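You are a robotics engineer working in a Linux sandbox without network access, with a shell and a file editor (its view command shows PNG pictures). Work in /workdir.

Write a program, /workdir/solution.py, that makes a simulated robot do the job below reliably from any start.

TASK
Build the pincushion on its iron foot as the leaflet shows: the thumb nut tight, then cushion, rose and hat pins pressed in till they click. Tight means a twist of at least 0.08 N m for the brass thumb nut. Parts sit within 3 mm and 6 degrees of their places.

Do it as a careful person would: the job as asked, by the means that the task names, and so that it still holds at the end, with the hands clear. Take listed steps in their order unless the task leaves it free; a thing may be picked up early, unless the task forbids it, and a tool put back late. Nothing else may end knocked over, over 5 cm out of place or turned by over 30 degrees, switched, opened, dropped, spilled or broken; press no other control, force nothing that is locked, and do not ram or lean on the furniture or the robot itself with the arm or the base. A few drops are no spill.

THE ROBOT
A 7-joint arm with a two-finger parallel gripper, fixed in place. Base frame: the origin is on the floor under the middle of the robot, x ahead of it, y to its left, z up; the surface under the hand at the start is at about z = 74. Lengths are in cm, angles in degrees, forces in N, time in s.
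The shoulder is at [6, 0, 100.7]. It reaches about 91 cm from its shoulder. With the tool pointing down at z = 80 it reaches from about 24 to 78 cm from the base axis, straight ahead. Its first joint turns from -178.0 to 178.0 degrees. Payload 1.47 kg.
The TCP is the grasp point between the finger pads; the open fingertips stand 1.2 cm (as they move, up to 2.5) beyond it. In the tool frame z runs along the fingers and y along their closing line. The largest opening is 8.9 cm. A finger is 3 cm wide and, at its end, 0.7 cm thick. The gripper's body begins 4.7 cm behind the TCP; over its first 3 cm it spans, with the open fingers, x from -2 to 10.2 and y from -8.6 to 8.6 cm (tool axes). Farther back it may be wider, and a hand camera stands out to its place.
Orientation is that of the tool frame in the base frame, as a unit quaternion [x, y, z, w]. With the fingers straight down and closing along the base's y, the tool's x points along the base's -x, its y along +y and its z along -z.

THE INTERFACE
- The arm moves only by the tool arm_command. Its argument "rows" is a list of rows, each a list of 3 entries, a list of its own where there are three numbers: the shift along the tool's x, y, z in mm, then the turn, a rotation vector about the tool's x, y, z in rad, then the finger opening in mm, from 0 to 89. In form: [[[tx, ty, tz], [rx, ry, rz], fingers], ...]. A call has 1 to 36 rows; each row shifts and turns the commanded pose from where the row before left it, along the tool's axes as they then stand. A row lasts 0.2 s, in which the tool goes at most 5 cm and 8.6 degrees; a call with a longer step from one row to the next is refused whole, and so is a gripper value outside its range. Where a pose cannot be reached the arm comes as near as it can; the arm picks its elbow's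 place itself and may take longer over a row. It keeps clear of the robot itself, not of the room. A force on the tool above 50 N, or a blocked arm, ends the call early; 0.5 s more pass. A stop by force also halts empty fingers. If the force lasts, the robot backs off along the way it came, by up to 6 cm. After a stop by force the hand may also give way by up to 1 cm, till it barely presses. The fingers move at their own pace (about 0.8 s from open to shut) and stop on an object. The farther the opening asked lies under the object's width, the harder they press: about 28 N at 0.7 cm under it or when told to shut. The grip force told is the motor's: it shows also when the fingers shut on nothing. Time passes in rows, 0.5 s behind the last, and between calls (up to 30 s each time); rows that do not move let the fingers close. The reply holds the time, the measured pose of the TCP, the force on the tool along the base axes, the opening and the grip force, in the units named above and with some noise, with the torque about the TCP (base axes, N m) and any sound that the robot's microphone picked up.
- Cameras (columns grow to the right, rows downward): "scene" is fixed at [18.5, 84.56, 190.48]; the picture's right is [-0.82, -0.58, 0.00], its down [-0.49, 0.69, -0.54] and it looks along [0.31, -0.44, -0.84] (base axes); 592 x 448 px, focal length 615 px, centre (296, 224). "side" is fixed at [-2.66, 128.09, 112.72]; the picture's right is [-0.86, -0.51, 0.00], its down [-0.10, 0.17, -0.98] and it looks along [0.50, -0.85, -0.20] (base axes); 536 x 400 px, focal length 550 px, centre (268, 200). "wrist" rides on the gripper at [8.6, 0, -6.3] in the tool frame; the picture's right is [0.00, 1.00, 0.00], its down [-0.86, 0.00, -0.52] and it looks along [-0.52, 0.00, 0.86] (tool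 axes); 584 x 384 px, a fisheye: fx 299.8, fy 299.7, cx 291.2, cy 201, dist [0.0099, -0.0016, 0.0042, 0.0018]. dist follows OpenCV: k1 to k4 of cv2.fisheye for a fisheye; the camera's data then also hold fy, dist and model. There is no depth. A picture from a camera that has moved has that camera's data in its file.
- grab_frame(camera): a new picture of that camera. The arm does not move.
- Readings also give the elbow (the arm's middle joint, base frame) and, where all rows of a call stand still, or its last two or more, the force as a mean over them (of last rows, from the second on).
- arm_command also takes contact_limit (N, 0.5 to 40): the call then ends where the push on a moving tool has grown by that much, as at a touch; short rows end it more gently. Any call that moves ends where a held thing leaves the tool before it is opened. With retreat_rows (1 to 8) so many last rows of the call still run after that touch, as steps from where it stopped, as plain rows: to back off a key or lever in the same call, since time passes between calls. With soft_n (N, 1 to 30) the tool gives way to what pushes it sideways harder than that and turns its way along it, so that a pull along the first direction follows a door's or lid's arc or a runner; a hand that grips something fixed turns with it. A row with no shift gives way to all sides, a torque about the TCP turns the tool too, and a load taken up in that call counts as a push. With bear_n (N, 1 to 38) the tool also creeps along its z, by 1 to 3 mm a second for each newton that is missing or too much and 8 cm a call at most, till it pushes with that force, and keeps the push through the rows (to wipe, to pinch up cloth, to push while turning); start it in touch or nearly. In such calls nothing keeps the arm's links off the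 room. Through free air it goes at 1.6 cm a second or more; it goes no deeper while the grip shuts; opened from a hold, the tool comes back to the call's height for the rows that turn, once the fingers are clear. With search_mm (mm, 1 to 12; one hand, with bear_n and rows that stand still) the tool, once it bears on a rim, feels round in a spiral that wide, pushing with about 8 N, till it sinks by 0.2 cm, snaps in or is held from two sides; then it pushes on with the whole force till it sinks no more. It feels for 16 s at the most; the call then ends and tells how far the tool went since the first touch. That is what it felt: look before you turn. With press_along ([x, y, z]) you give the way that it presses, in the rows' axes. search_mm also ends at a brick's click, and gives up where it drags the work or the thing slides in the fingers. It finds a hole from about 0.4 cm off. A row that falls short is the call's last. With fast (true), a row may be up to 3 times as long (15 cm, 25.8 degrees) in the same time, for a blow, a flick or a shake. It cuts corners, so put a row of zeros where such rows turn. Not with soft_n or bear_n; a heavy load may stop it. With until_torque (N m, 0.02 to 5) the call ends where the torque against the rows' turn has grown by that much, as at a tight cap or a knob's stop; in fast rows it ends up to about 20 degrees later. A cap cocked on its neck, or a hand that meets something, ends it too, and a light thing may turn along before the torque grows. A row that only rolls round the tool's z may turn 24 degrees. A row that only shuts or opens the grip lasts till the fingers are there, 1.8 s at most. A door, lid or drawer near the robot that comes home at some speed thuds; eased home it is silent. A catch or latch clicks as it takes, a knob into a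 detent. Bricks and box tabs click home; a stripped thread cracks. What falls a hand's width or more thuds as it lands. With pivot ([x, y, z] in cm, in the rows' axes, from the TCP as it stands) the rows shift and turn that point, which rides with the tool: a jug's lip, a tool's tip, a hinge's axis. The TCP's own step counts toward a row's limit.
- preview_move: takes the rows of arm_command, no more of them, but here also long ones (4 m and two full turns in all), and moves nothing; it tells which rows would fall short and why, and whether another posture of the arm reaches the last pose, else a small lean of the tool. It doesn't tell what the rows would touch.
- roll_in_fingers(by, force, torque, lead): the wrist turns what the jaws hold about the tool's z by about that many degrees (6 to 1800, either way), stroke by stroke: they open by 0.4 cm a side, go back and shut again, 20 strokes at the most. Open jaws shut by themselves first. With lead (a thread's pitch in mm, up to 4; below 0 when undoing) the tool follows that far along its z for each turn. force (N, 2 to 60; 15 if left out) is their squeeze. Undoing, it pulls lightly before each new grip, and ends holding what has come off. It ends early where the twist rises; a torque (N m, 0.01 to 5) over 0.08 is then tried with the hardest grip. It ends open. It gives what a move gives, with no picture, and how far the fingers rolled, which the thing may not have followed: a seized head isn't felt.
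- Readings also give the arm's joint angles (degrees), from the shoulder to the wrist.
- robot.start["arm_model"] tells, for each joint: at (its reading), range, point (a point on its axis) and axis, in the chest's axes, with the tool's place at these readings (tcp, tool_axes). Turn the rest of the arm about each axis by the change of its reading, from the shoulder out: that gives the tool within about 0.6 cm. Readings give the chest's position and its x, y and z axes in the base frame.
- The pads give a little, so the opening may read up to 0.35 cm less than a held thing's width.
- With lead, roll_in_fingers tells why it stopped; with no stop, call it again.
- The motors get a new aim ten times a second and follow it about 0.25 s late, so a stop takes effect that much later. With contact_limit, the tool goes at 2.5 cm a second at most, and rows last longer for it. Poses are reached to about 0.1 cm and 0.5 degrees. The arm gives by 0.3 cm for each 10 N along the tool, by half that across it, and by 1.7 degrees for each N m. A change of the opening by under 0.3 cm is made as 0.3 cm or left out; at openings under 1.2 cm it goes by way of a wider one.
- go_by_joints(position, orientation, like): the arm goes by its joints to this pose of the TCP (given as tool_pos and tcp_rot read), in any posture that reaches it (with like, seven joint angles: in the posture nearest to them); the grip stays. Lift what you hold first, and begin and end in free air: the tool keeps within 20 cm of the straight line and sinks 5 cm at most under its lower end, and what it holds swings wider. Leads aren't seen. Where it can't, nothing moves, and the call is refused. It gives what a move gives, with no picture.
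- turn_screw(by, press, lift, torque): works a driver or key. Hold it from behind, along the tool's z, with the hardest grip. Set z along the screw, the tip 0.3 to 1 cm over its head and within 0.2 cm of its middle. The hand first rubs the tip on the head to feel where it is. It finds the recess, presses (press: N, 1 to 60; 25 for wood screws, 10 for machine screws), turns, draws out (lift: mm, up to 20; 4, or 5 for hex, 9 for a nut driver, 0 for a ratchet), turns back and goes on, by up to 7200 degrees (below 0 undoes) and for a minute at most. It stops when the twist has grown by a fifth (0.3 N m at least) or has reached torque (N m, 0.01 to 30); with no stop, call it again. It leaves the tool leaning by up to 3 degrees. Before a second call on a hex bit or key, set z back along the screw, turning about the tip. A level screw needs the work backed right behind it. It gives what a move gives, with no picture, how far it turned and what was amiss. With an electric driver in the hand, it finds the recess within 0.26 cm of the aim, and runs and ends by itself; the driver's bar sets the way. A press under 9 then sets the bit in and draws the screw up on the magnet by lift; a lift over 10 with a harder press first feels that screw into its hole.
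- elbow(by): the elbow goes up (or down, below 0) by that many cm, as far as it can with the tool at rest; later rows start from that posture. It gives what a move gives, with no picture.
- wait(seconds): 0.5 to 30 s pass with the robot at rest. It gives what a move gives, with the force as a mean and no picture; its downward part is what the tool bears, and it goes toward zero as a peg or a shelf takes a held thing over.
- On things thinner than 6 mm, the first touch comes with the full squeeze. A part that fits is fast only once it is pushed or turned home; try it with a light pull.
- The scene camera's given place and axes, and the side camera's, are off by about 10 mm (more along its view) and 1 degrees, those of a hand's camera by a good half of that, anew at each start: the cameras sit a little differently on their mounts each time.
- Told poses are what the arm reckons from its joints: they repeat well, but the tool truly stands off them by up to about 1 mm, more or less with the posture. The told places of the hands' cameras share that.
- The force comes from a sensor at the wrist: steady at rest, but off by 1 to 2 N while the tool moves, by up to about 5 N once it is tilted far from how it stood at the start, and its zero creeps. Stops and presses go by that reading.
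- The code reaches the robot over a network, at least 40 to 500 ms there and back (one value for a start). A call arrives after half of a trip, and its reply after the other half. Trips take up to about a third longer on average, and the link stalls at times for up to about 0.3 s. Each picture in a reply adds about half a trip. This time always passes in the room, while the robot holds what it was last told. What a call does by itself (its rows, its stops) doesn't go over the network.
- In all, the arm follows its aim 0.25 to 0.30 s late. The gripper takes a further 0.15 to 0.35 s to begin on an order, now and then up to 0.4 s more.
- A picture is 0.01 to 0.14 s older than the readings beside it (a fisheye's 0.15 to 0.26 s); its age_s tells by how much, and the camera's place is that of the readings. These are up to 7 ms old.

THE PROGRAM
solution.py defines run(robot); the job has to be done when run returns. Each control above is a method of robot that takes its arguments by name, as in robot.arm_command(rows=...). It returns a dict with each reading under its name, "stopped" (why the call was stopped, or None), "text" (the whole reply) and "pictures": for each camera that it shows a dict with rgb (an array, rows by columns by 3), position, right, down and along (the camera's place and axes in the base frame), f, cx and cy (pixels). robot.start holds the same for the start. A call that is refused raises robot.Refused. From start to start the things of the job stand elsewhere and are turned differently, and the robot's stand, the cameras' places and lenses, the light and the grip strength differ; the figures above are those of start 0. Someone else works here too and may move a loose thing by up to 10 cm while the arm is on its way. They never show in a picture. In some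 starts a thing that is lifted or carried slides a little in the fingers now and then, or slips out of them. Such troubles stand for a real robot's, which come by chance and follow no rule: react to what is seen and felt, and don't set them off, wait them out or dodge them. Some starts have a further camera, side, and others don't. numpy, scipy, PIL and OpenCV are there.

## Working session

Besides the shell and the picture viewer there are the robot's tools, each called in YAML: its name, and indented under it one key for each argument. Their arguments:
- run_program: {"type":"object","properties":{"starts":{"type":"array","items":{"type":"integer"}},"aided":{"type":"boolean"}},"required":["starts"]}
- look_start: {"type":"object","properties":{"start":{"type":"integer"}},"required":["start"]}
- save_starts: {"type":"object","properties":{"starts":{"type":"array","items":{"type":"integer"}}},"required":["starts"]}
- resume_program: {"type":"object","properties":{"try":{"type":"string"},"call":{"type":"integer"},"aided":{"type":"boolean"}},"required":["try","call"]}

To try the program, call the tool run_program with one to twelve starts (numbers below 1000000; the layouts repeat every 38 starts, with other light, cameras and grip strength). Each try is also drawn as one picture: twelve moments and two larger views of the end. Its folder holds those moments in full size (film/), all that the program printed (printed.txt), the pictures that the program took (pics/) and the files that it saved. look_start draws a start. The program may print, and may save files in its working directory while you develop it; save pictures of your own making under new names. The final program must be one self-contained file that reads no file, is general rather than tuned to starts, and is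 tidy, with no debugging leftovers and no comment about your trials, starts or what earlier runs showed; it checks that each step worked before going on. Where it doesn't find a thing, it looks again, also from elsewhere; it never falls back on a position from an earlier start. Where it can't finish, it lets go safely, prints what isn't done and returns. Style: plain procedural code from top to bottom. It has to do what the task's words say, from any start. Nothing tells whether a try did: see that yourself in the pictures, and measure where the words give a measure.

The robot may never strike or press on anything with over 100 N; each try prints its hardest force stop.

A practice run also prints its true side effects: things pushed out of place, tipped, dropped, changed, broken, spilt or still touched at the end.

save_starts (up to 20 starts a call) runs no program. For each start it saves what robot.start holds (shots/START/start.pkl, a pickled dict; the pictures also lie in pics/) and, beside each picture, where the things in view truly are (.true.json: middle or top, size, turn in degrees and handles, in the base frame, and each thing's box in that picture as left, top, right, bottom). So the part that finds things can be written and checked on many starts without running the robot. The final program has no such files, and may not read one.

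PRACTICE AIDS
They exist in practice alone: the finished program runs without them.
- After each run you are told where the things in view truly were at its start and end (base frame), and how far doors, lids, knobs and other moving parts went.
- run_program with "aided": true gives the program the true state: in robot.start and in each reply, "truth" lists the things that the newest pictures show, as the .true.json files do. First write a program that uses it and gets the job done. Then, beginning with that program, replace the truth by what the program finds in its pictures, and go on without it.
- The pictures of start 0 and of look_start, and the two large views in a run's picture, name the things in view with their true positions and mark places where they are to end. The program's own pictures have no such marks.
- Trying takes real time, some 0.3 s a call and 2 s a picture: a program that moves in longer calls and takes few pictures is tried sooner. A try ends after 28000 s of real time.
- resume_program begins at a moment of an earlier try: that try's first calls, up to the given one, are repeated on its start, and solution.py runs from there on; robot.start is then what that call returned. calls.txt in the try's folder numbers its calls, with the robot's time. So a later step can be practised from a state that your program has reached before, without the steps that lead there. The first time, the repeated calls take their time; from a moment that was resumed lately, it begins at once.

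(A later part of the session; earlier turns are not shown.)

run_program:
  starts: [200,201,202,203,204,205,206,207,208,209,210,211]
  aided: true

```text
start 200: the program ran to its end; ended at 1536 s after 595 calls; force stops 0; side effects: none; picture: runs/024_start200/film.png
truly, at the start (base frame, cm): lace bobbin middle [72.3, 19.1, 77.3], turned 85.0 degrees; pearl collar middle [72.0, 11.8, 75.7], turned -7.0 degrees; green ribbon bobbin middle [76.8, 36.4, 76.6], turned -6.0 degrees; tart tin middle [70.3, -0.8, 75.7], turned -8.0 degrees; brass thumb nut middle [76.9, 7.9, 76.1], turned 133.0 degrees; velvet cushion middle [74.1, -10.9, 76.8], turned 134.0 degrees; ivory paper rose middle [52.4, 16.8, 76.2], turned -139.0 degrees; pearl hat pin middle [59.0, -1.5, 78.4], turned -90.0 degrees; pearl hat pin middle [59.0, -6.3, 78.4], turned -90.0 degrees; iron foot middle [64.5, 18.0, 81.7], turned -90.0 degrees; lilac project board middle [64.5, 18.0, 75.3], turned -90.0 degrees; cream t-shirt middle [64.3, -44.0, 77.2], its own corners (two of the hem, then the upper outer ends) [[56.4, -44.5, 74.1], [63.6, -43.6, 74.1], [69.3, -53.9, 74.1], [58.8, -36.4, 74.1]], the middle of its top edge [72.7, -46.3, 74.5], 21% lying open
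truly, at the end (base frame, cm): lace bobbin middle [64.5, 17.9, 80.3], turned 88.0 degrees; pearl collar middle [64.5, 18.0, 83.1], turned 7.0 degrees; green ribbon bobbin middle [64.5, 18.0, 85.2], turned -58.0 degrees; tart tin middle [64.5, 18.0, 87.3], turned 6.0 degrees; brass thumb nut middle [64.5, 18.0, 88.1], turned 92.0 degrees; velvet cushion middle [64.5, 18.0, 88.9], turned -91.0 degrees; ivory paper rose middle [47.5, 12.8, 75.0], turned -57.0 degrees; pearl hat pin middle [59.0, -1.5, 78.4], turned -90.0 degrees; pearl hat pin middle [59.0, -6.3, 78.4], turned -90.0 degrees; iron foot middle [64.5, 18.0, 81.7], turned -91.0 degrees; lilac project board middle [64.5, 18.0, 75.3], turned -90.0 degrees
Not done: rose, hat pin 1, hat pin 2
t 1536

start 201: the program ran to its end; ended at 2675 s after 1197 calls; force stops 0; side effects: none; picture: runs/024_start201/film.png
truly, at the start (base frame, cm): lace bobbin middle [73.2, 8.2, 77.3], turned 168.0 degrees; pearl collar middle [61.4, 27.9, 75.7], turned -15.0 degrees; green ribbon bobbin middle [62.6, 39.7, 75.7], turned 9.0 degrees; tart tin middle [70.5, -4.0, 75.7], turned -90.0 degrees; brass thumb nut middle [70.5, -12.5, 76.1], turned -90.0 degrees; velvet cushion middle [54.1, -2.5, 77.0], turned -156.0 degrees; ivory paper rose middle [56.6, 19.9, 76.2], turned -26.0 degrees; pearl hat pin middle [59.0, -11.5, 78.4], turned -90.0 degrees; pearl hat pin middle [59.0, -16.3, 78.4], turned -90.0 degrees; iron foot middle [64.5, 8.0, 81.7], turned -90.0 degrees; lilac project board middle [64.5, 8.0, 75.3], turned -90.0 degrees
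truly, at the end (base frame, cm): lace bobbin middle [64.6, 8.1, 80.3], turned 27.0 degrees; pearl collar middle [64.6, 8.1, 83.1], turned -28.0 degrees; green ribbon bobbin middle [64.5, 8.1, 85.2], turned -10.0 degrees; tart tin middle [64.5, 8.1, 87.3], turned 36.0 degrees; brass thumb nut middle [64.5, 8.1, 88.1], turned -158.0 degrees; velvet cushion middle [64.5, 8.1, 88.9], turned -91.0 degrees; ivory paper rose middle [64.5, 8.1, 91.0], turned 34.0 degrees; pearl hat pin middle [64.5, 10.2, 92.6], turned -63.0 degrees; pearl hat pin middle [64.5, 6.1, 92.6], turned 168.0 degrees; iron foot middle [64.5, 8.1, 81.7], turned -90.0 degrees; lilac project board middle [64.5, 8.0, 75.3], turned -90.0 degrees
The pincushion is built.
t 2675

start 202: the program ran to its end; ended at 2896 s after 1175 calls; force stops 0; side effects: none; picture: runs/024_start202/film.png
truly, at the start (base frame, cm): lace bobbin middle [69.0, 37.4, 77.3], turned 37.0 degrees; pearl collar middle [67.5, 19.8, 75.7], turned 89.0 degrees; green ribbon bobbin middle [73.5, 17.1, 76.1], turned 96.0 degrees; tart tin middle [66.5, 1.9, 75.7], turned -132.0 degrees; brass thumb nut middle [64.4, -5.8, 76.1], turned 86.0 degrees; velvet cushion middle [46.1, 1.9, 76.8], turned 34.0 degrees; ivory paper rose middle [51.5, 17.8, 76.2], turned -70.0 degrees; pearl hat pin middle [54.0, -6.5, 78.4], turned -90.0 degrees; pearl hat pin middle [54.0, -11.3, 78.4], turned -90.0 degrees; iron foot middle [59.5, 13.0, 81.7], turned -90.0 degrees; lilac project board middle [59.5, 13.0, 75.3], turned -90.0 degrees
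truly, at the end (base frame, cm): lace bobbin middle [59.5, 13.1, 80.3], turned 16.0 degrees; pearl collar middle [59.5, 13.1, 83.1], turned 86.0 degrees; green ribbon bobbin middle [59.6, 13.1, 85.2], turned -166.0 degrees; tart tin middle [59.5, 13.1, 87.3], turned 45.0 degrees; brass thumb nut middle [59.6, 13.1, 88.1], turned 112.0 degrees; velvet cushion middle [59.5, 13.1, 88.9], turned -89.0 degrees; ivory paper rose middle [59.6, 13.0, 91.0], turned -125.0 degrees; pearl hat pin middle [59.5, 15.1, 92.6], turned -58.0 degrees; pearl hat pin middle [34.8, -34.6, 74.5], turned -49.0 degrees; iron foot middle [59.6, 13.1, 81.7], turned -90.0 degrees; lilac project board middle [59.5, 13.0, 75.3], turned -90.0 degrees
Not done: hat pin 2
t 2895

start 203: the program ran to its end; ended at 2146 s after 802 calls; force stops 0; side effects: none; picture: runs/024_start203/film.png
truly, at the start (base frame, cm): lace bobbin middle [69.7, 23.0, 77.3], turned 25.0 degrees; pearl collar middle [58.7, 28.7, 75.7], turned 2.0 degrees; green ribbon bobbin middle [55.7, 42.7, 76.0], turned -65.0 degrees; tart tin middle [65.5, 2.6, 75.7], turned -74.0 degrees; brass thumb nut middle [70.7, -5.4, 76.1], turned -52.0 degrees; velvet cushion middle [47.4, 1.6, 77.0], turned -150.0 degrees; ivory paper rose middle [47.4, 11.3, 76.2], turned 140.0 degrees; pearl hat pin middle [54.0, -6.5, 78.4], turned -90.0 degrees; pearl hat pin middle [54.0, -11.3, 78.4], turned -90.0 degrees; iron foot middle [59.5, 13.0, 81.7], turned -90.0 degrees; lilac project board middle [59.5, 13.0, 75.3], turned -90.0 degrees; pincushion leaflet middle [85.8, 12.1, 87.3], turned -87.0 degrees
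truly, at the end (base frame, cm): lace bobbin middle [59.4, 13.0, 80.3], turned 14.0 degrees; pearl collar middle [59.5, 13.0, 83.1], turned -15.0 degrees; green ribbon bobbin middle [59.5, 13.0, 85.2], turned -120.0 degrees; tart tin middle [59.5, 13.0, 87.3], turned -36.0 degrees; brass thumb nut middle [59.5, 13.0, 88.1], turned -4.0 degrees; velvet cushion middle [59.5, 13.0, 88.9], turned -90.0 degrees; ivory paper rose middle [59.4, 13.0, 91.0], turned 87.0 degrees; pearl hat pin middle [59.5, 15.0, 92.6], turned -64.0 degrees; pearl hat pin middle [59.5, 10.9, 92.6], turned -12.0 degrees; iron foot middle [59.5, 13.0, 81.7], turned -91.0 degrees; lilac project board middle [59.5, 13.0, 75.3], turned -90.0 degrees
The pincushion is built.
t 2146

start 204: the program ran to its end; ended at 2001 s after 798 calls; force stops 0; side effects: none; picture: runs/024_start204/film.png
truly, at the start (base frame, cm): lace bobbin middle [65.6, 40.4, 77.3], turned -94.0 degrees; pearl collar middle [67.5, 33.9, 75.7], turned -147.0 degrees; green ribbon bobbin middle [55.2, 39.8, 76.6], turned -124.0 degrees; tart tin middle [64.9, -5.9, 75.7], turned 93.0 degrees; brass thumb nut middle [73.5, -1.7, 75.0], turned 167.0 degrees; velvet cushion middle [50.5, 2.1, 77.0], turned 141.0 degrees; ivory paper rose middle [49.0, 14.8, 76.2], turned -127.0 degrees; pearl hat pin middle [54.0, -6.5, 78.4], turned -90.0 degrees; pearl hat pin middle [54.0, -11.3, 78.4], turned -90.0 degrees
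truly, at the end (base frame, cm): lace bobbin middle [59.5, 13.0, 80.3], turned -108.0 degrees; pearl collar middle [59.5, 13.0, 83.1], turned -178.0 degrees; green ribbon bobbin middle [59.5, 13.0, 85.2], turned -175.0 degrees; tart tin middle [59.5, 12.9, 87.3], turned 89.0 degrees; brass thumb nut middle [59.5, 13.0, 88.1], turned 177.0 degrees; velvet cushion middle [59.5, 12.9, 88.9], turned 91.0 degrees; ivory paper rose middle [59.6, 12.9, 91.0], turned -106.0 degrees; pearl hat pin middle [59.5, 15.0, 92.6], turned -64.0 degrees; pearl hat pin middle [75.5, -4.7, 74.7], turned 174.0 degrees; iron foot middle [59.5, 13.0, 81.7], turned -91.0 degrees; lilac project board middle [59.5, 13.0, 75.3], turned -90.0 degrees
Not done: hat pin 2
t 2001

start 205: the program ran to its end; ended at 1862 s after 789 calls; force stops 0; side effects: none; picture: runs/024_start205/film.png
truly, at the start (base frame, cm): lace bobbin middle [66.0, 18.0, 77.3], turned -96.0 degrees; pearl collar middle [72.8, 11.9, 75.2], turned -125.0 degrees; green ribbon bobbin middle [71.5, 4.8, 76.6], turned -89.0 degrees; tart tin middle [65.5, -14.0, 75.7], turned -90.0 degrees; brass thumb nut middle [64.3, -20.3, 76.1], turned -166.0 degrees; velvet cushion middle [55.4, -13.2, 77.0], turned 73.0 degrees; ivory paper rose middle [50.4, 1.3, 76.2], turned -164.0 degrees; pearl hat pin middle [54.0, -21.5, 78.4], turned -90.0 degrees; pearl hat pin middle [54.0, -26.3, 78.4], turned -90.0 degrees; iron foot middle [59.5, -2.0, 81.7], turned -90.0 degrees; lilac project board middle [59.5, -2.0, 75.3], turned -90.0 degrees
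truly, at the end (base frame, cm): lace bobbin middle [59.5, -2.0, 80.3], turned -116.0 degrees; pearl collar middle [59.5, -2.0, 83.1], turned 171.0 degrees; green ribbon bobbin middle [59.5, -2.0, 85.2], turned -127.0 degrees; tart tin middle [59.5, -1.9, 87.3], turned -16.0 degrees; brass thumb nut middle [59.5, -2.0, 88.1], turned -144.0 degrees; velvet cushion middle [59.5, -1.9, 88.9], turned 89.0 degrees; ivory paper rose middle [59.5, -2.0, 91.0], turned 161.0 degrees; pearl hat pin middle [59.6, 0.1, 92.6], turned -71.0 degrees; pearl hat pin middle [59.5, -4.0, 92.6], turned 167.0 degrees; iron foot middle [59.5, -2.0, 81.7], turned -91.0 degrees; lilac project board middle [59.5, -2.0, 75.3], turned -90.0 degrees
The pincushion is built.
t 1862

start 206: the program ran to its end; ended at 1555 s after 613 calls; force stops 0; side effects: none; picture: runs/024_start206/film.png
truly, at the start (base frame, cm): lace bobbin middle [53.3, 50.3, 77.3], turned -101.0 degrees; pearl collar middle [53.2, 14.3, 75.7], turned 156.0 degrees; green ribbon bobbin middle [64.5, 49.3, 76.6], turned 171.0 degrees; tart tin middle [65.8, 9.1, 75.7], turned 171.0 degrees; brass thumb nut middle [73.1, 5.7, 75.2], turned -36.0 degrees; velvet cushion middle [65.7, -2.4, 77.0], turned 142.0 degrees; ivory paper rose middle [45.0, 37.0, 75.0], turned -111.0 degrees; pearl hat pin middle [54.0, 3.5, 78.4], turned -90.0 degrees; pearl hat pin middle [54.0, -1.3, 78.4], turned -90.0 degrees; iron foot middle [59.5, 23.0, 81.7], turned -90.0 degrees
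truly, at the end (base frame, cm): lace bobbin middle [59.5, 23.0, 80.3], turned -120.0 degrees; pearl collar middle [59.4, 23.0, 83.1], turned 168.0 degrees; green ribbon bobbin middle [59.5, 23.0, 85.2], turned 132.0 degrees; tart tin middle [59.5, 23.0, 87.3], turned 161.0 degrees; brass thumb nut middle [59.5, 23.0, 88.1], turned 95.0 degrees; velvet cushion middle [59.5, 23.0, 88.9], turned 91.0 degrees; ivory paper rose middle [59.5, 22.9, 91.0], turned -148.0 degrees; pearl hat pin middle [59.5, 25.0, 92.6], turned -60.0 degrees; pearl hat pin middle [59.5, 20.9, 92.6], turned 76.0 degrees; iron foot middle [59.5, 23.0, 81.7], turned -90.0 degrees; lilac project board middle [59.5, 23.0, 75.3], turned -90.0 degrees
The pincushion is built.
t 1555

start 207: the program ran to its end; ended at 750 s after 291 calls; force stops 0; side effects: none; picture: runs/024_start207/film.png
truly, at the start (base frame, cm): lace bobbin middle [61.3, 25.2, 77.3], turned -113.0 degrees; pearl collar middle [71.7, 15.2, 75.7], turned -18.0 degrees; green ribbon bobbin middle [56.2, 40.3, 76.6], turned 1.0 degrees; tart tin middle [63.6, -1.1, 75.7], turned -4.0 degrees; brass thumb nut middle [70.5, -6.3, 76.1], turned 37.0 degrees; velvet cushion middle [45.4, 1.7, 76.6], turned 31.0 degrees; ivory paper rose middle [48.2, 26.3, 76.2], turned 155.0 degrees; pearl hat pin middle [54.0, -6.5, 78.4], turned -90.0 degrees; pearl hat pin middle [54.0, -11.3, 78.4], turned -90.0 degrees; iron foot middle [59.5, 13.0, 81.7], turned -90.0 degrees; lilac project board middle [59.5, 13.0, 75.3], turned -90.0 degrees
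truly, at the end (base frame, cm): lace bobbin middle [59.5, 13.1, 80.3], turned -119.0 degrees; pearl collar middle [59.5, 13.0, 83.1], turned -58.0 degrees; green ribbon bobbin middle [30.2, 5.3, 75.5], turned -7.0 degrees; tart tin middle [63.6, -1.1, 75.7], turned -4.0 degrees; brass thumb nut middle [70.5, -6.3, 76.1], turned 37.0 degrees; velvet cushion middle [45.4, 1.7, 76.6], turned 31.0 degrees; ivory paper rose middle [48.2, 26.3, 76.2], turned 155.0 degrees; pearl hat pin middle [54.0, -6.5, 78.4], turned -90.0 degrees; pearl hat pin middle [54.0, -11.3, 78.4], turned -90.0 degrees; iron foot middle [59.5, 13.0, 81.7], turned -90.0 degrees; lilac project board middle [59.5, 13.0, 75.3], turned -90.0 degrees
Not done: green bobbin, tart tin, thumb nut, cushion, rose, hat pin 1, hat pin 2
t 750

start 208: the program ran to its end; ended at 1376 s after 588 calls; force stops 0; side effects: none; picture: runs/024_start208/film.png
truly, at the start (base frame, cm): lace bobbin middle [67.3, 34.7, 77.3], turned -9.0 degrees; pearl collar middle [65.3, 16.0, 75.7], turned -133.0 degrees; green ribbon bobbin middle [71.8, 19.5, 76.6], turned 3.0 degrees; tart tin middle [66.9, -4.6, 75.7], turned -95.0 degrees; brass thumb nut middle [65.5, -12.5, 76.1], turned -90.0 degrees; velvet cushion middle [54.5, -4.0, 77.0], turned -90.0 degrees; ivory paper rose middle [42.9, 13.2, 75.1], turned -96.0 degrees; pearl hat pin middle [54.0, -11.5, 78.4], turned -90.0 degrees; pearl hat pin middle [54.0, -16.3, 78.4], turned -90.0 degrees; iron foot middle [59.5, 8.0, 81.7], turned -90.0 degrees; lilac project board middle [59.5, 8.0, 75.3], turned -90.0 degrees
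truly, at the end (base frame, cm): lace bobbin middle [59.6, 8.0, 80.3], turned 10.0 degrees; pearl collar middle [59.6, 8.0, 83.1], turned -24.0 degrees; green ribbon bobbin middle [59.5, 8.0, 85.2], turned -24.0 degrees; tart tin middle [59.5, 8.0, 87.3], turned 55.0 degrees; brass thumb nut middle [66.3, 9.3, 76.4], turned -72.0 degrees; velvet cushion middle [54.5, -4.0, 77.0], turned -90.0 degrees; ivory paper rose middle [42.6, 14.8, 75.0], turned -93.0 degrees; pearl hat pin middle [54.0, -11.5, 78.4], turned -90.0 degrees; pearl hat pin middle [54.0, -16.3, 78.4], turned -90.0 degrees; iron foot middle [59.5, 8.0, 81.7], turned -90.0 degrees; lilac project board middle [59.5, 8.0, 75.3], turned -90.0 degrees
Not done: thumb nut, cushion, rose, hat pin 1, hat pin 2
t 1376

start 209: the program ran to its end; ended at 1726 s after 702 calls; force stops 0; side effects: none; picture: runs/024_start209/film.png
truly, at the start (base frame, cm): lace bobbin middle [61.3, 45.8, 77.3], turned 83.0 degrees; pearl collar middle [63.6, 35.7, 75.7], turned -85.0 degrees; green ribbon bobbin middle [74.1, 19.5, 76.6], turned 125.0 degrees; tart tin middle [68.9, 12.7, 75.7], turned -90.0 degrees; brass thumb nut middle [78.2, 4.2, 75.0], turned -103.0 degrees; velvet cushion middle [73.1, -3.1, 77.0], turned 8.0 degrees; ivory paper rose middle [50.3, 37.8, 75.1], turned 123.0 degrees; pearl hat pin middle [59.0, 3.5, 78.4], turned -90.0 degrees; pearl hat pin middle [59.0, -1.3, 78.4], turned -90.0 degrees
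truly, at the end (base frame, cm): lace bobbin middle [64.5, 22.9, 80.3], turned 56.0 degrees; pearl collar middle [64.5, 22.9, 83.1], turned -101.0 degrees; green ribbon bobbin middle [64.5, 22.9, 85.2], turned 118.0 degrees; tart tin middle [64.5, 23.0, 87.3], turned -58.0 degrees; brass thumb nut middle [64.5, 23.0, 88.1], turned -83.0 degrees; velvet cushion middle [73.1, -3.1, 77.0], turned 8.0 degrees; ivory paper rose middle [50.3, 37.8, 75.1], turned 123.0 degrees; pearl hat pin middle [59.0, 3.5, 78.4], turned -90.0 degrees; pearl hat pin middle [59.0, -1.3, 78.4], turned -90.0 degrees; iron foot middle [64.5, 23.0, 81.7], turned -91.0 degrees; lilac project board middle [64.5, 23.0, 75.3], turned -90.0 degrees
Not done: thumb nut, cushion, rose, hat pin 1, hat pin 2
t 1726

start 210: the program ran to its end; ended at 892 s after 340 calls; force stops 0; side effects: pc nut is still touched; picture: runs/024_start210/film.png
truly, at the start (base frame, cm): lace bobbin middle [60.1, 35.2, 77.3], turned 6.0 degrees; pearl collar middle [68.9, 19.6, 75.7], turned 131.0 degrees; green ribbon bobbin middle [65.0, 26.4, 76.6], turned 157.0 degrees; tart tin middle [65.5, 6.0, 75.7], turned -90.0 degrees; brass thumb nut middle [73.6, 6.2, 75.2], turned 91.0 degrees; velvet cushion middle [61.1, -4.8, 77.0], turned -160.0 degrees; ivory paper rose middle [48.4, 33.5, 76.2], turned -25.0 degrees; pearl hat pin middle [54.0, -1.5, 78.4], turned -90.0 degrees; pearl hat pin middle [54.0, -6.3, 78.4], turned -90.0 degrees; iron foot middle [59.5, 18.0, 81.7], turned -90.0 degrees; lilac project board middle [59.5, 18.0, 75.3], turned -90.0 degrees
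truly, at the end (base frame, cm): lace bobbin middle [59.5, 18.0, 80.3], turned -9.0 degrees; pearl collar middle [59.5, 18.0, 83.1], turned 125.0 degrees; green ribbon bobbin middle [59.5, 18.0, 85.2], turned 123.0 degrees; tart tin middle [59.4, 18.0, 87.3], turned -85.0 degrees; brass thumb nut middle [17.0, 17.7, 74.7], turned 0.0 degrees; velvet cushion middle [61.1, -4.8, 77.0], turned -160.0 degrees; ivory paper rose middle [51.5, 37.2, 76.2], turned -25.0 degrees; pearl hat pin middle [54.0, -1.5, 78.4], turned -90.0 degrees; pearl hat pin middle [54.0, -6.3, 78.4], turned -90.0 degrees; iron foot middle [59.5, 18.0, 81.7], turned -90.0 degrees; lilac project board middle [59.5, 18.0, 75.3], turned -90.0 degrees
Not done: thumb nut, cushion, rose, hat pin 1, hat pin 2
t 892

start 211: the program ran to its end; ended at 1951 s after 739 calls; force stops 0; side effects: none; picture: runs/024_start211/film.png
truly, at the start (base frame, cm): lace bobbin middle [69.2, 13.0, 77.3], turned -83.0 degrees; pearl collar middle [63.9, 29.0, 75.7], turned -176.0 degrees; green ribbon bobbin middle [68.9, 4.2, 76.6], turned -120.0 degrees; tart tin middle [65.5, -4.0, 75.7], turned -90.0 degrees; brass thumb nut middle [69.0, -12.5, 76.1], turned -94.0 degrees; velvet cushion middle [62.5, -19.4, 77.0], turned 20.0 degrees; ivory paper rose middle [43.6, 20.3, 75.1], turned 73.0 degrees; pearl hat pin middle [54.0, -11.5, 78.4], turned -90.0 degrees; pearl hat pin middle [54.0, -16.3, 78.4], turned -90.0 degrees; iron foot middle [59.5, 8.0, 81.7], turned -90.0 degrees; lilac project board middle [59.5, 8.0, 75.3], turned -90.0 degrees
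truly, at the end (base frame, cm): lace bobbin middle [59.5, 8.0, 80.3], turned -79.0 degrees; pearl collar middle [59.6, 8.0, 83.1], turned 169.0 degrees; green ribbon bobbin middle [59.5, 8.0, 85.2], turned -119.0 degrees; tart tin middle [59.5, 7.9, 87.3], turned -75.0 degrees; brass thumb nut middle [59.5, 8.0, 88.1], turned -68.0 degrees; velvet cushion middle [59.5, 7.9, 88.9], turned 89.0 degrees; ivory paper rose middle [59.5, 8.0, 91.0], turned 29.0 degrees; pearl hat pin middle [59.6, 10.0, 92.6], turned -64.0 degrees; pearl hat pin middle [59.0, 12.3, 77.0], turned 34.0 degrees; iron foot middle [59.5, 8.0, 81.7], turned -91.0 degrees; lilac project board middle [59.5, 8.0, 75.3], turned -90.0 degrees
Not done: hat pin 2
t 1951
```

```bash
cd /workdir && python3 dev/brief.py 'runs/024_*'
```

```text
runs/024_start200 Not done: rose, hat pin 1, hat pin 2 t 1536 
  green bob@107: pick g0.50 DROP UNSEEN SURVEY at(15,10,0) pick g in2 g seen
  cushion@305: t27 pick g in2 g seen take seen click seen
  rose@374: pick g DROP !, 95.91] F [-0.2, 0.3, 0.4] T [-0.03, -0.04, 0.01] None thud UNSEEN SURVEY at(-17,-5,-0) err50.0 t156 NOPICK at(-17,-5,-0) err49.8 t156 NOPICK at(-17,-5,-0) err48.1 t156 NOPICK SURVEY SURVEY SURVEY SURVEY SURVEY NOTFOUND UNSEEN FAILED
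runs/024_start201 The pincushion is built. t 2675 
  lace bobb@20: pick g DROP !6.94, 96.05] F [0.0, -0.3, 0.0] T [0.04, 0.0, 0.0] None thud UNSEEN SURVEY at(14,-9,2) t71 pick g in2 g seen
  green bob@154: t90 pick g in2 g seen
  tart tin@193: pick g DROP UNSEEN SURVEY at(8,4,1) t180 LEAN-105 pick g PUT SURVEY at(-16,23,-0) t180 LEAN-90 pick g PUT SURVEY at(-20,29,-0) pick g in3 g seen
  thumb nut@398: SLIP NOPICK SURVEY at(6,-21,1) t64 pick g DROP UNSEEN SURVEY at(-2,-0,13) pick g in4 g seen take tight seen
  cushion@557: pick SLIP NOWAY NOLINE PUT UNSEEN SURVEY at(-11,-12,2) pick g g in2 g seen take seen click seen
  rose@767: pick g DROP UNSEEN SURVEY at(-0,-1,17) t38 pick g0.57 in19 g seen click seen
  hat pin 1@904: pick g DROP !1, 99.17] F [1.9, -0.4, -1.1] T [0.04, 0.3, -0.01] None thud UNSEEN SURVEY at(-5,-20,3) pick g in3 g click seen
  hat pin 2@996: SURVEY REGROUP NOWAY at(10,-1,0) t83 REGROUP NOWAY NOPICK REGROUP NOWAY at(10,-1,0) t83 REGROUP NOWAY NOPICK at(10,-1,0) t83 pick REGROUP g0.41 g0.81 g0.51 in3 g0.00 NOCLICK g0.00 NOTIN1 g0.00 NOTIN1 g0.46 PUT SURVEY at(-16,18,-1) t83 pick g in3 g click seen take seen
runs/024_start202 Not done: hat pin 2 t 2895 
  pearl col@59: pick g in6 g seen
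  green bob@104: t25 pick g DROP !.77, 94.16] F [-0.3, 0.0, 0.1] T [0.0, -0.04, 0.0] None thud UNSEEN SURVEY at(15,-8,1) t90 SLIP NOPICK SURVEY SURVEY at(15,-8,1) t90 pick g in5 g seen
  tart tin@265: pick g DROP !, 92.56] F [0.2, -0.5, -0.3] T [0.06, 0.02, -0.02] None thud UNSEEN SURVEY at(7,-5,2) t161 LEAN-90 NOPICK at(7,-5,2) t161 LEAN-90 pick g PUT SURVEY at(-20,32,-0) pick SLIP NOWAY NOLINE PUT UNSEEN SURVEY at(-17,27,-0) pick g in2 g seen
  cushion@545: t27 pick g g DROP UNSEEN SURVEY at(1,-12,2) t180 LEAN-70 pick g0.66 NOLINE NOLINE NOLINE NOLINE NOLINE NOLINE NOLINE NOLINE NOLINE g PUT at(5,-22,3) t87 pick g in2 g seen click seen
  rose@776: SURVEY at(-5,10,1) t37 pick g DROP !8, 96.56] F [3.2, -0.6, 0.6] T [0.14, 0.29, -0.38] None thud UNSEEN SURVEY at(2,-10,1) t151 LEAN-90 pick g PUT at(5,-20,1) t156 LEAN-70 pick g PUT at(7,-22,1) t39 pick g0.94 in4 g seen click seen
  hat pin 1@962: pick g DROP !, 100.44] F [2.7, -0.4, -0.6] T [0.09, 0.4, -0.01] None thud UNSEEN SURVEY at(-5,-19,3) pick g in2 g click seen take seen
  hat pin 2@1070: SURVEY SURVEY SURVEY SURVEY SURVEY NOTFOUND UNSEEN FAILED
runs/024_start203 The pincushion is built. t 2146 
  green bob@96: t22 pick g0.36 in5 g seen
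  thumb nut@185: pick g in6 g seen take tight seen
  rose@323: pick g DROP !, 95.02] F [-0.1, -0.5, 0.2] T [0.09, -0.02, 0.01] None thud UNSEEN SURVEY at(2,-11,1) t154 LEAN-70 pick g PUT at(6,-24,1) t38 pick g in25 g0.50 seen click seen
  hat pin 1@498: pick g DROP !6, 99.3] F [0.0, -0.2, -0.4] T [0.05, -0.01, 0.01] None thud UNSEEN SURVEY at(-5,-20,3) pick g in3 g click seen
  hat pin 2@592: t111 pick g DROP !6, 98.93] F [0.8, -0.9, -1.2] T [0.25, 0.12, 0.08] None thud UNSEEN SURVEY SURVEY at(15,-10,-0) t98 NOPLAN FISH SURVEY SURVEY at(14,-10,-0) t99 NOPLAN FISH SURVEY at(5,-23,0) t83 pick g in3 g click seen
runs/024_start204 Not done: hat pin 2 t 2001 
  pearl col@64: pick g0.36 in5 g seen
  thumb nut@194: pick g DROP UNSEEN SURVEY at(2,1,13) pick g in5 g seen take tight seen
  rose@383: pick g DROP UNSEEN SURVEY at(-0,-1,17) t34 pick g in5 g seen click seen
  hat pin 1@491: pick g0.38 DROP ! 100.67] F [-0.4, -0.7, -0.2] T [0.1, -0.02, 0.02] None thud UNSEEN SURVEY at(-6,-19,3) pick g in3 g click seen
  hat pin 2@587: t90 NOPLAN FISH SURVEY at(16,-18,-0) t90 NOPLAN NOPINCH FISH at(16,-18,-0) t90 NOPLAN FISH SURVEY at(16,-18,-0) t90 NOPLAN NOPINCH FISH at(16,-18,-0) t90 NOPLAN NOPINCH FISH at(16,-18,-0) t90 NOPLAN NOPINCH FISH at(16,-18,-0) t90 NOPLAN NOPINCH FISH at(16,-18,-0) t90 NOPLAN NOPINCH FISH at(16,-18,-0) t90 NOPLAN NOPINCH FISH at(16,-18,-0) t90 NOPLAN NOPINCH FISH at(16,-18,-0) t90 NOPLAN FISH SURVEY at
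runs/024_start205 The pincushion is built. t 1862 
  pearl col@57: t41 pick g DROP !, 92.18] F [0.4, 0.1, -0.6] T [-0.05, 0.11, -0.05] None thud UNSEEN SURVEY at(14,-9,-0) t180 pick g in2 g seen
  tart tin@186: SLIP NOPICK SURVEY at(6,-12,1) pick g in2 g seen
  thumb nut@265: pick g DROP UNSEEN SURVEY at(-2,0,13) pick g in5 g seen take tight seen
  cushion@385: pick g DROP UNSEEN SURVEY at(-14,-0,2) t162 LEAN-70 pick g1.23 NOLINE NOLINE NOLINE NOLINE NOLINE NOLINE NOLINE NOLINE NOLINE g PUT at(4,22,3) t87 pick g in2 g seen take seen click seen
  rose@538: t39 pick g DROP UNSEEN SURVEY at(0,-1,17) t39 pick g in4 g seen click seen
  hat pin 1@644: pick g1.12 g DROP UNSEEN SURVEY at(-5,-20,3) pick g in7 g click seen
  hat pin 2@748: t83 pick g in2 g click seen
runs/024_start206 The pincushion is built. t 1555 
  thumb nut@175: t69 pick g in10 g seen take tight seen
  rose@322: t34 pick g DROP UNSEEN SURVEY at(-1,1,17) t38 pick g in3 g seen click seen
  hat pin 1@426: pick g DROP !01.53] F [-0.3, -0.7, -0.3] T [0.13, -0.01, -0.01] None thud UNSEEN SURVEY at(-5,-19,3) pick g in2 g click seen
  hat pin 2@517: t83 pick g0.00 DROP !100.95] F [-0.1, -0.4, -0.8] T [0.17, 0.03, -0.06] None thud UNSEEN SURVEY at(7,-5,0) t83 pick g0.00 in2 g0.00 click seen
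runs/024_start207 Not done: green bobbin, tart tin, thumb nut, cushion, rose, hat pin 1, hat pin 2 t 750 
  lace bobb@20: pick g DROP UNSEEN SURVEY at(-27,-1,1) t90 pick g in3 g seen
  green bob@153: pick g DROP !1.8, 94.5] F [0.4, 0.1, -0.9] T [-0.02, 0.05, 0.0] None thud UNSEEN SURVEY SURVEY SURVEY SURVEY SURVEY NOTFOUND UNSEEN FAILED
runs/024_start208 Not done: thumb nut, cushion, rose, hat pin 1, hat pin 2 t 1376 
  lace bobb@20: pick SLIP NOWAY NOLINE PUT UNSEEN SURVEY at(3,23,2) t90 pick g in2 g seen
  pearl col@107: pick g DROP !] F [-0.1, 0.2, -0.2] T [-0.02, -0.03, 0.01] None thud, thud UNSEEN SURVEY at(-3,-7,1) pick g g in4 g seen
  tart tin@243: pick g DROP UNSEEN SURVEY at(-11,-7,1) t180 LEAN90 pick SLIP NOWAY NOLINE PUT SURVEY at(-17,2,-0) t180 NOPLAN FISH at(-18,30,-0) t180 LEAN-105 pick g PUT SURVEY at(-21,34,-0) pick g0.45 in3 g seen
  thumb nut@450: pick g DROP ! 92.76] F [-0.4, 0.2, 0.3] T [-0.06, -0.06, -0.02] None thud UNSEEN SURVEY SURVEY SURVEY SURVEY SURVEY NOTFOUND UNSEEN FAILED
runs/024_start209 Not done: thumb nut, cushion, rose, hat pin 1, hat pin 2 t 1726 
  tart tin@137: pick g DROP UNSEEN SURVEY at(4,-11,1) t180 LEAN-105 pick g PUT SURVEY at(-23,28,-0) pick g in4 g seen
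  thumb nut@286: pick g in2 g seen take NOTTIGHT seen take NOTTIGHT seen take NOTTIGHT seen take NOTTIGHT seen take NOTTIGHT seen take NOTTIGHT seen take NOTTIGHT seen take NOTTIGHT SURVEY SURVEY SURVEY SURVEY SURVEY NOTFOUND seen take NOTTIGHT seen take NOTTIGHT seen take NOTTIGHT seen take NOTTIGHT seen take NOTTIGHT seen take NOTTIGHT seen take NOTTIGHT seen take NOTTIGHT FAILED
runs/024_start210 Not done: thumb nut, cushion, rose, hat pin 1, hat pin 2 t 892 
  thumb nut@180: t90 LEAN70 pick g PUT t64 pick SLIP NOWAY NOLINE NOLINE PUT UNSEEN SURVEY SURVEY SURVEY SURVEY SURVEY NOTFOUND UNSEEN FAILED
runs/024_start211 Not done: hat pin 2 t 1951 
  cushion@236: pick SLIP NOWAY NOLINE NOLINE PUT UNSEEN SURVEY at(4,-18,2) pick g in2 g seen take seen click seen
  rose@354: pick g DROP !8, 95.5] F [-1.1, 0.0, -0.7] T [0.01, -0.17, 0.04] None thud UNSEEN SURVEY at(1,10,1) t37 pick g in29 g seen click seen
  hat pin 1@510: pick g DROP !100.43] F [-0.7, 0.1, -1.3] T [-0.02, -0.13, 0.04] None thud UNSEEN SURVEY at(-5,-20,3) pick g in3 g click seen
  hat pin 2@603: t113 NOPLAN SLIP FISH SURVEY SURVEY REGROUP NOWAY SURVEY SURVEY SURVEY NOTFOUND UNSEEN FAILED
```

```bash
cd /workdir && grep -n "thumb nut" runs/024_start209/dbg.txt | head -3; awk '/> do_step.*thumb nut/{f=1} f' runs/024_start209/dbg.txt | cut -c1-420 | sed -n 22,75p
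```

```text
6:  < take_stock t46 cpu21.9 None cushion[73.03 -3.21 76.99] lace bobbin[61.22 45.76 77.28] tart tin[68.82 12.62 75.69] green bobbin[74.06 19.42 76.58] thumb nut[78.15  4.11 75.02] pearl collar[63.53 35.62 75.69] rose[50.25 37.71 75.09] hat pin 1[58.89 -1.39 78.35] hat pin 2[58.89  3.42 78.39]
148:    < take_stock t437 cpu12.8 None cushion[73.04 -3.21 76.99] tart tin[68.59 12.06 75.75] thumb nut[78.19  4.1  75.02] rose[50.28 37.67 75.09] hat pin 1[58.88 -1.39 78.35] hat pin 2[58.89  3.43 78.36]
171:    < take_stock t572 cpu13.9 None cushion[73.05 -3.22 76.99] tart tin[41.59 51.27 74.59] thumb nut[78.16  4.13 75.02] rose[50.26 37.66 75.09] hat pin 1[58.88 -1.4  78.32] hat pin 2[58.88  3.43 78.35]
      fit [92] shift [0.02 0.05 0.74] turn 0.7 support 0.48 / 0.4 before: err [-0.   -0.2  -0.76] 
      fit [92] shift [0.01 0.06 1.44] turn 0.5 support 0.46 / 0.4 before: err [-0.   -0.2  -1.46] 
      fit [92] shift [0.01 0.01 0.02] turn 0.0 support 0.49 / 0.4 before: err [ 0.01 -0.15 -0.02] 
    < see_grip t721 cpu0.2 0.09 grip ([-0.61 -0.    2.08], [ 0.34 -0.   -0.94]) w 2.48 tilt 0.2 err [ 0.05 -0.18  0.  ] true [64.5, 23.0, 88.9] tilt 0 yaw -82.0
    < let_go t726 cpu0.0 None p [63.45 22.17 97.32] F [-0.6, -0.3, -0.2] T [0.06, -0.06, 0.01] w 3.36 clicks 0
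  < mount t726 cpu0.6 True 
  > secure t726 call 314 thumb nut
    > see_on_stack t726 call 314 thumb nut
      fit [93, 94, 95] shift [-0.01  0.04  0.72] turn 0.0 support 0.69 / 0.4 before: err [-0.07 -0.15 -0.81] 
    < see_on_stack t741 cpu0.6 ([64.42 22.89 88.81], (view, view, view)) seat[-0.01  0.04  0.72] err [-0.08 -0.11 -0.09] true [64.5, 23.0, 88.9] tilt 0 yaw -82.0
    > take_from_above t741 call 321 thumb nut
      < reach_down t753 cpu0.1 ([64.43 22.86 91.33], R(z[-0.  0. -1.],x[0.97 0.26 0.  ])) p [64.45 22.88 91.24] F [-0.1, -0.5, 0.3] T [0.09, -0.01, 0.03] w 3.56 clicks 0
      < close_on t756 cpu0.0 True p [64.42 22.92 91.38] F [0.2, 1.5, 1.0] T [0.11, 0.04, 0.03] w 2.48 clicks 0
    < take_from_above t756 cpu0.1 True p [64.42 22.92 91.38] F [0.2, 1.5, 1.0] T [0.11, 0.04, 0.03] w 2.48 clicks 0
    > screw_down t756 call 327 
      < close_on t760 cpu0.0 True p [64.46 23.   91.32] F [-0.2, 2.2, 4.5] T [0.12, 0.18, 0.04] w 2.48 clicks 0
      ! roll_in_fingers {'by': 1800, 'force': 20, 'torque': 0.15, 'lead': 1.25} [64.5, 23.0, 91.17] F [0.0, -0.5, 0.0] T [0.08, 0.03, 0.03] None  , 0.03] | width: 3.76 | finger_force: 0.0 | joint angles: [37.8, 36.0, -22.6, 78.4, 13.1, 68.5, 165.4] | elbow: [23.98, 11.39, 121.5] | chest position: [-0.01, -0.01, 100.7] | chest axes: [[1.0, 0.0, 0.0], [0.0, 1.0, 0.0], [0.0, 0.0, 1.0]] | fingers rolled: 980.0 | strokes:
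      < close_on t826 cpu0.0 True p [64.5  23.   91.18] F [0.2, -0.5, 0.1] T [0.09, 0.03, 0.02] w 2.44 clicks 0
      ! roll_in_fingers {'by': 1800, 'force': 20, 'torque': 0.15, 'lead': 1.25} [64.5, 22.96, 90.98] F [0.0, -0.3, 0.1] T [0.05, 0.01, 0.02] None   0.02] | width: 3.76 | finger_force: 0.1 | joint angles: [35.8, 36.2, -20.3, 77.8, 12.3, 68.9, 155.9] | elbow: [24.31, 11.01, 121.41] | chest position: [-0.01, -0.01, 100.7] | chest axes: [[1.0, 0.0, 0.0], [0.0, 1.0, 0.0], [0.0, 0.0, 1.0]] | fingers rolled: 890.0 | strokes
      < close_on t890 cpu0.0 True p [64.5  22.96 90.99] F [0.1, -0.6, 0.3] T [0.08, 0.02, 0.01] w 2.4 clicks 0
      ! roll_in_fingers {'by': np.float64(1352.0810592107746), 'force': 20, 'torque': 0.15, 'lead': 1.25} [64.52, 22.99, 90.98] F [0.1, -0.3, -0.1] T [0.05, 0.03, 0.03] the twist at the wrist rose to the torque asked for  , 34.7, 6.0, 78.2, -3.9, 67.9, 12.3] | elbow: [25.89, 6.7, 121.81] | chest position: [-0.01, -0.01, 100.7] | chest axes: [[1.0, 0.0, 0.0], [0.0, 1.0, 0.0], [0.0, 0.0, 1.0]] | fingers rolled: 183.0 |
    < screw_down t923 cpu0.3 False p [64.52 22.99 90.98] F [0.1, -0.3, -0.1] T [0.05, 0.03, 0.03] w 3.68 clicks 0
    < let_go t928 cpu0.0 None p [64.55 23.02 97.26] F [0.0, -0.2, -0.2] T [0.05, 0.03, 0.02] w 4.56 clicks 0
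    > see_on_stack t928 call 340 thumb nut
      fit [96, 97, 98] shift [-0.    0.03 -0.04] turn 0.0 support 0.73 / 0.4 before: err [-0.07 -0.14 -0.01] 
    < see_on_stack t940 cpu0.7 ([64.43 22.89 88.05], (view, view, view)) seat[-0.    0.03 -0.04] err [-0.07 -0.11 -0.05] true [64.5, 23.0, 88.1] tilt 0 yaw -82.0
    > take_from_above t940 call 347 thumb nut
      < reach_down t952 cpu0.1 ([64.43 22.87 90.57], R(z[-0.  0. -1.],x[0.87 0.5  0.  ])) p [64.42 22.9  90.55] F [0.2, -0.6, 0.2] T [0.09, 0.05, 0.02] w 3.52 clicks 0
      < close_on t955 cpu0.0 True p [64.41 22.92 90.57] F [-0.3, 0.5, 0.3] T [0.1, 0.06, 0.02] w 2.48 clicks 0
    < take_from_above t955 cpu0.1 True p [64.41 22.92 90.57] F [-0.3, 0.5, 0.3] T [0.1, 0.06, 0.02] w 2.48 clicks 0
    > screw_down t955 call 353 
    < screw_down t957 cpu0.0 False p [64.47 22.99 90.2 ] F [0.9, 1.8, 2.0] T [0.13, 0.02, 0.18] w 2.48 clicks 0
    < let_go t962 cpu0.0 None p [64.37 22.83 96.37] F [-0.1, -0.3, 0.0] T [0.06, 0.0, 0.03] w 3.36 clicks 0
    > see_on_stack t962 call 357 thumb nut
      fit [99, 100, 101] shift [ 0.01  0.01 -0.02] turn 0.0 support 0.74 / 0.4 before: err [-0.07 -0.13 -0.01] 
    < see_on_stack t974 cpu0.7 ([64.44 22.88 88.07], (view, view, view)) seat[ 0.01  0.01 -0.02] err [-0.06 -0.12 -0.03] true [64.5, 23.0, 88.1] tilt 0 yaw -83.0
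    > take_from_above t974 call 364 thumb nut
      < reach_down t985 cpu0.1 ([64.43 22.88 90.59], R(z[-0.  0. -1.],x[0.87 0.5  0.  ])) p [64.46 22.87 90.63] F [-0.1, -0.3, 0.4] T [0.05, 0.01, 0.03] w 3.52 clicks 0
      < close_on t988 cpu0.0 True p [64.43 22.91 90.66] F [-1.3, 1.8, 0.4] T [0.1, 0.04, 0.05] w 2.48 clicks 0
    < take_from_above t988 cpu0.1 True p [64.43 22.91 90.66] F [-1.3, 1.8, 0.4] T [0.1, 0.04, 0.05] w 2.48 clicks 0
    > screw_down t988 call 370 
    < screw_down t991 cpu0.0 False p [64.58 22.84 90.44] F [0.9, 1.4, 3.5] T [0.13, 0.02, 0.19] w 2.48 clicks 0
    < let_go t995 cpu0.0 None p [64.43 22.83 96.5 ] F [0.0, -0.5, -0.1] T [0.08, 0.02, 0.03] w 3.4 clicks 0
    > see_on_stack t995 call 374 thumb nut
      fit [102, 103, 104] shift [ 0.   -0.02 -0.03] turn 0.0 support 0.75 / 0.4 before: err [-0.07 -0.12 -0.01] 
    < see_on_stack t1007 cpu0.7 ([64.43 22.86 88.06], (view, view, view)) seat[ 0.   -0.02 -0.03] err [-0.07 -0.14 -0.04] true [64.5, 23.0, 88.1] tilt 0 yaw -83.0
    > take_from_above t1007 call 381 thumb nut
      < reach_down t1019 cpu0.1 ([64.43 22.87 90.58], R(z[-0.  0. -1.],x[0.87 0.5  0.  ])) p [64.49 22.87 90.63] F [0.2, -0.4, -0.1] T [0.08, 0.05, 0.04] w 3.52 clicks 0
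      < close_on t1022 cpu0.0 True p [64.47 22.92 90.66] F [-0.7, 1.3, 0.6] T [0.12, 0.09, 0.04] w 2.48 clicks 0
    < take_from_above t1022 cpu0.1 True p [64.47 22.92 90.66] F [-0.7, 1.3, 0.6] T [0.12, 0.09, 0.04] w 2.48 clicks 0
    > screw_down t1022 call 387 
    < screw_down t1024 cpu0.0 False p [64.54 22.87 90.4 ] F [1.3, 1.8, 2.6] T [0.1, 0.03, 0.21] w 2.48 clicks 0
    < let_go t1029 cpu0.0 None p [64.42 22.85 96.44] F [0.1, 0.0, -0.2] T [0.0, 0.02, 0.03] w 3.4 clicks 0
    > see_on_stack t1029 call 391 thumb nut
```

```bash
cd /workdir && grep -h "! roll_in_fingers" runs/0{1[5-9],2}*/dbg.txt | sed -E 's/.*T \[[^]]*\] //; s/  .*//' | sort | uniq -c; grep -h "< screw_down" runs/0{1[8-9],2}*/dbg.txt | awk '{print $5}' | sort | uniq -c; awk '/> do_step.*thumb nut/{f=1} f' runs/021_start19/dbg.txt | grep -E "screw_down|roll_in|see_on_stack t.*seat" | cut -c1-230 | head -14
```

```text
     98 None
     49 the twist at the wrist rose to the torque asked for
     18 False
     47 True
    < see_on_stack t528 cpu0.6 ([64.59 23.15 88.73], (view, view, view)) seat[-0.04 -0.    0.63] err [ 0.09  0.15 -0.17] true [64.5, 23.0, 88.9] tilt 0 yaw 116.0
    > screw_down t543 call 241 
      ! roll_in_fingers {'by': 1800, 'force': 20, 'torque': 0.15, 'lead': 1.25} [64.55, 23.15, 90.85] F [0.1, -0.4, 0.0] T [0.05, 0.02, -0.01] None   -0.01] | width: 3.71 | finger_force: 0.0 | joint angles: [37.1, 36.9, -22.1, 77.
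      ! roll_in_fingers {'by': np.float64(959.9335294142676), 'force': 20, 'torque': 0.15, 'lead': 1.25} [64.54, 23.13, 90.46] F [0.0, -0.2, 0.0] T [0.02, 0.0, -0.01] None   -0.01] | width: 3.74 | finger_force: 0.1 | joint angles:
    < screw_down t675 cpu0.1 False p [64.54 23.13 90.46] F [0.0, -0.2, 0.0] T [0.02, 0.0, -0.01] w 3.74 clicks 0
    < see_on_stack t694 cpu0.6 ([64.65 23.18 88.09], (view, view, view)) seat[ 0.03  0.02 -0.01] err [ 0.15  0.18 -0.11] true [64.5, 23.0, 88.2] tilt 0 yaw -37.0
    > screw_down t709 call 264 
      ! roll_in_fingers {'by': np.float64(278.83861918642833), 'force': 20, 'torque': 0.15, 'lead': 1.25} [64.56, 23.13, 90.51] F [-0.2, -0.2, 0.1] T [0.01, -0.02, -0.01] the twist at the wrist rose to the torque asked for  4.9, 1
    < screw_down t740 cpu0.0 True p [64.56 23.13 90.51] F [-0.2, -0.2, 0.1] T [0.01, -0.02, -0.01] w 3.74 clicks 0
    < see_on_stack t757 cpu0.6 ([64.65 23.18 88.01], (view, view, view)) seat[ 0.03  0.02 -0.09] err [ 0.15  0.18 -0.09] true [64.5, 23.0, 88.1] tilt 0 yaw 123.0
    < see_on_stack t834 cpu0.7 ([64.71 23.11 88.93], (view, view, view)) seat[ 0.07 -0.06  0.03] err [ 0.11  0.11 -0.07] true [64.6, 23.0, 89.0] tilt 0 yaw 24.0
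    < see_on_stack t868 cpu0.7 ([64.71 23.11 88.93], (view, view, view)) seat[ 0.   -0.01  0.03] err [ 0.11  0.11 -0.07] true [64.6, 23.0, 89.0] tilt 0 yaw 89.0
    < see_on_stack t902 cpu0.7 ([64.63 23.13 88.81], (view, view, view)) seat[-0.08  0.02 -0.09] err [ 0.13  0.13 -0.09] true [64.5, 23.0, 88.9] tilt 0 yaw 89.0
    < see_on_stack t976 cpu0.6 ([64.6  23.09 90.95], (view, view, view)) seat[-0.03 -0.04 -0.05] err [ 0.1   0.19 -0.15] true [64.5, 22.9, 91.1] tilt 0 yaw 138.0
```

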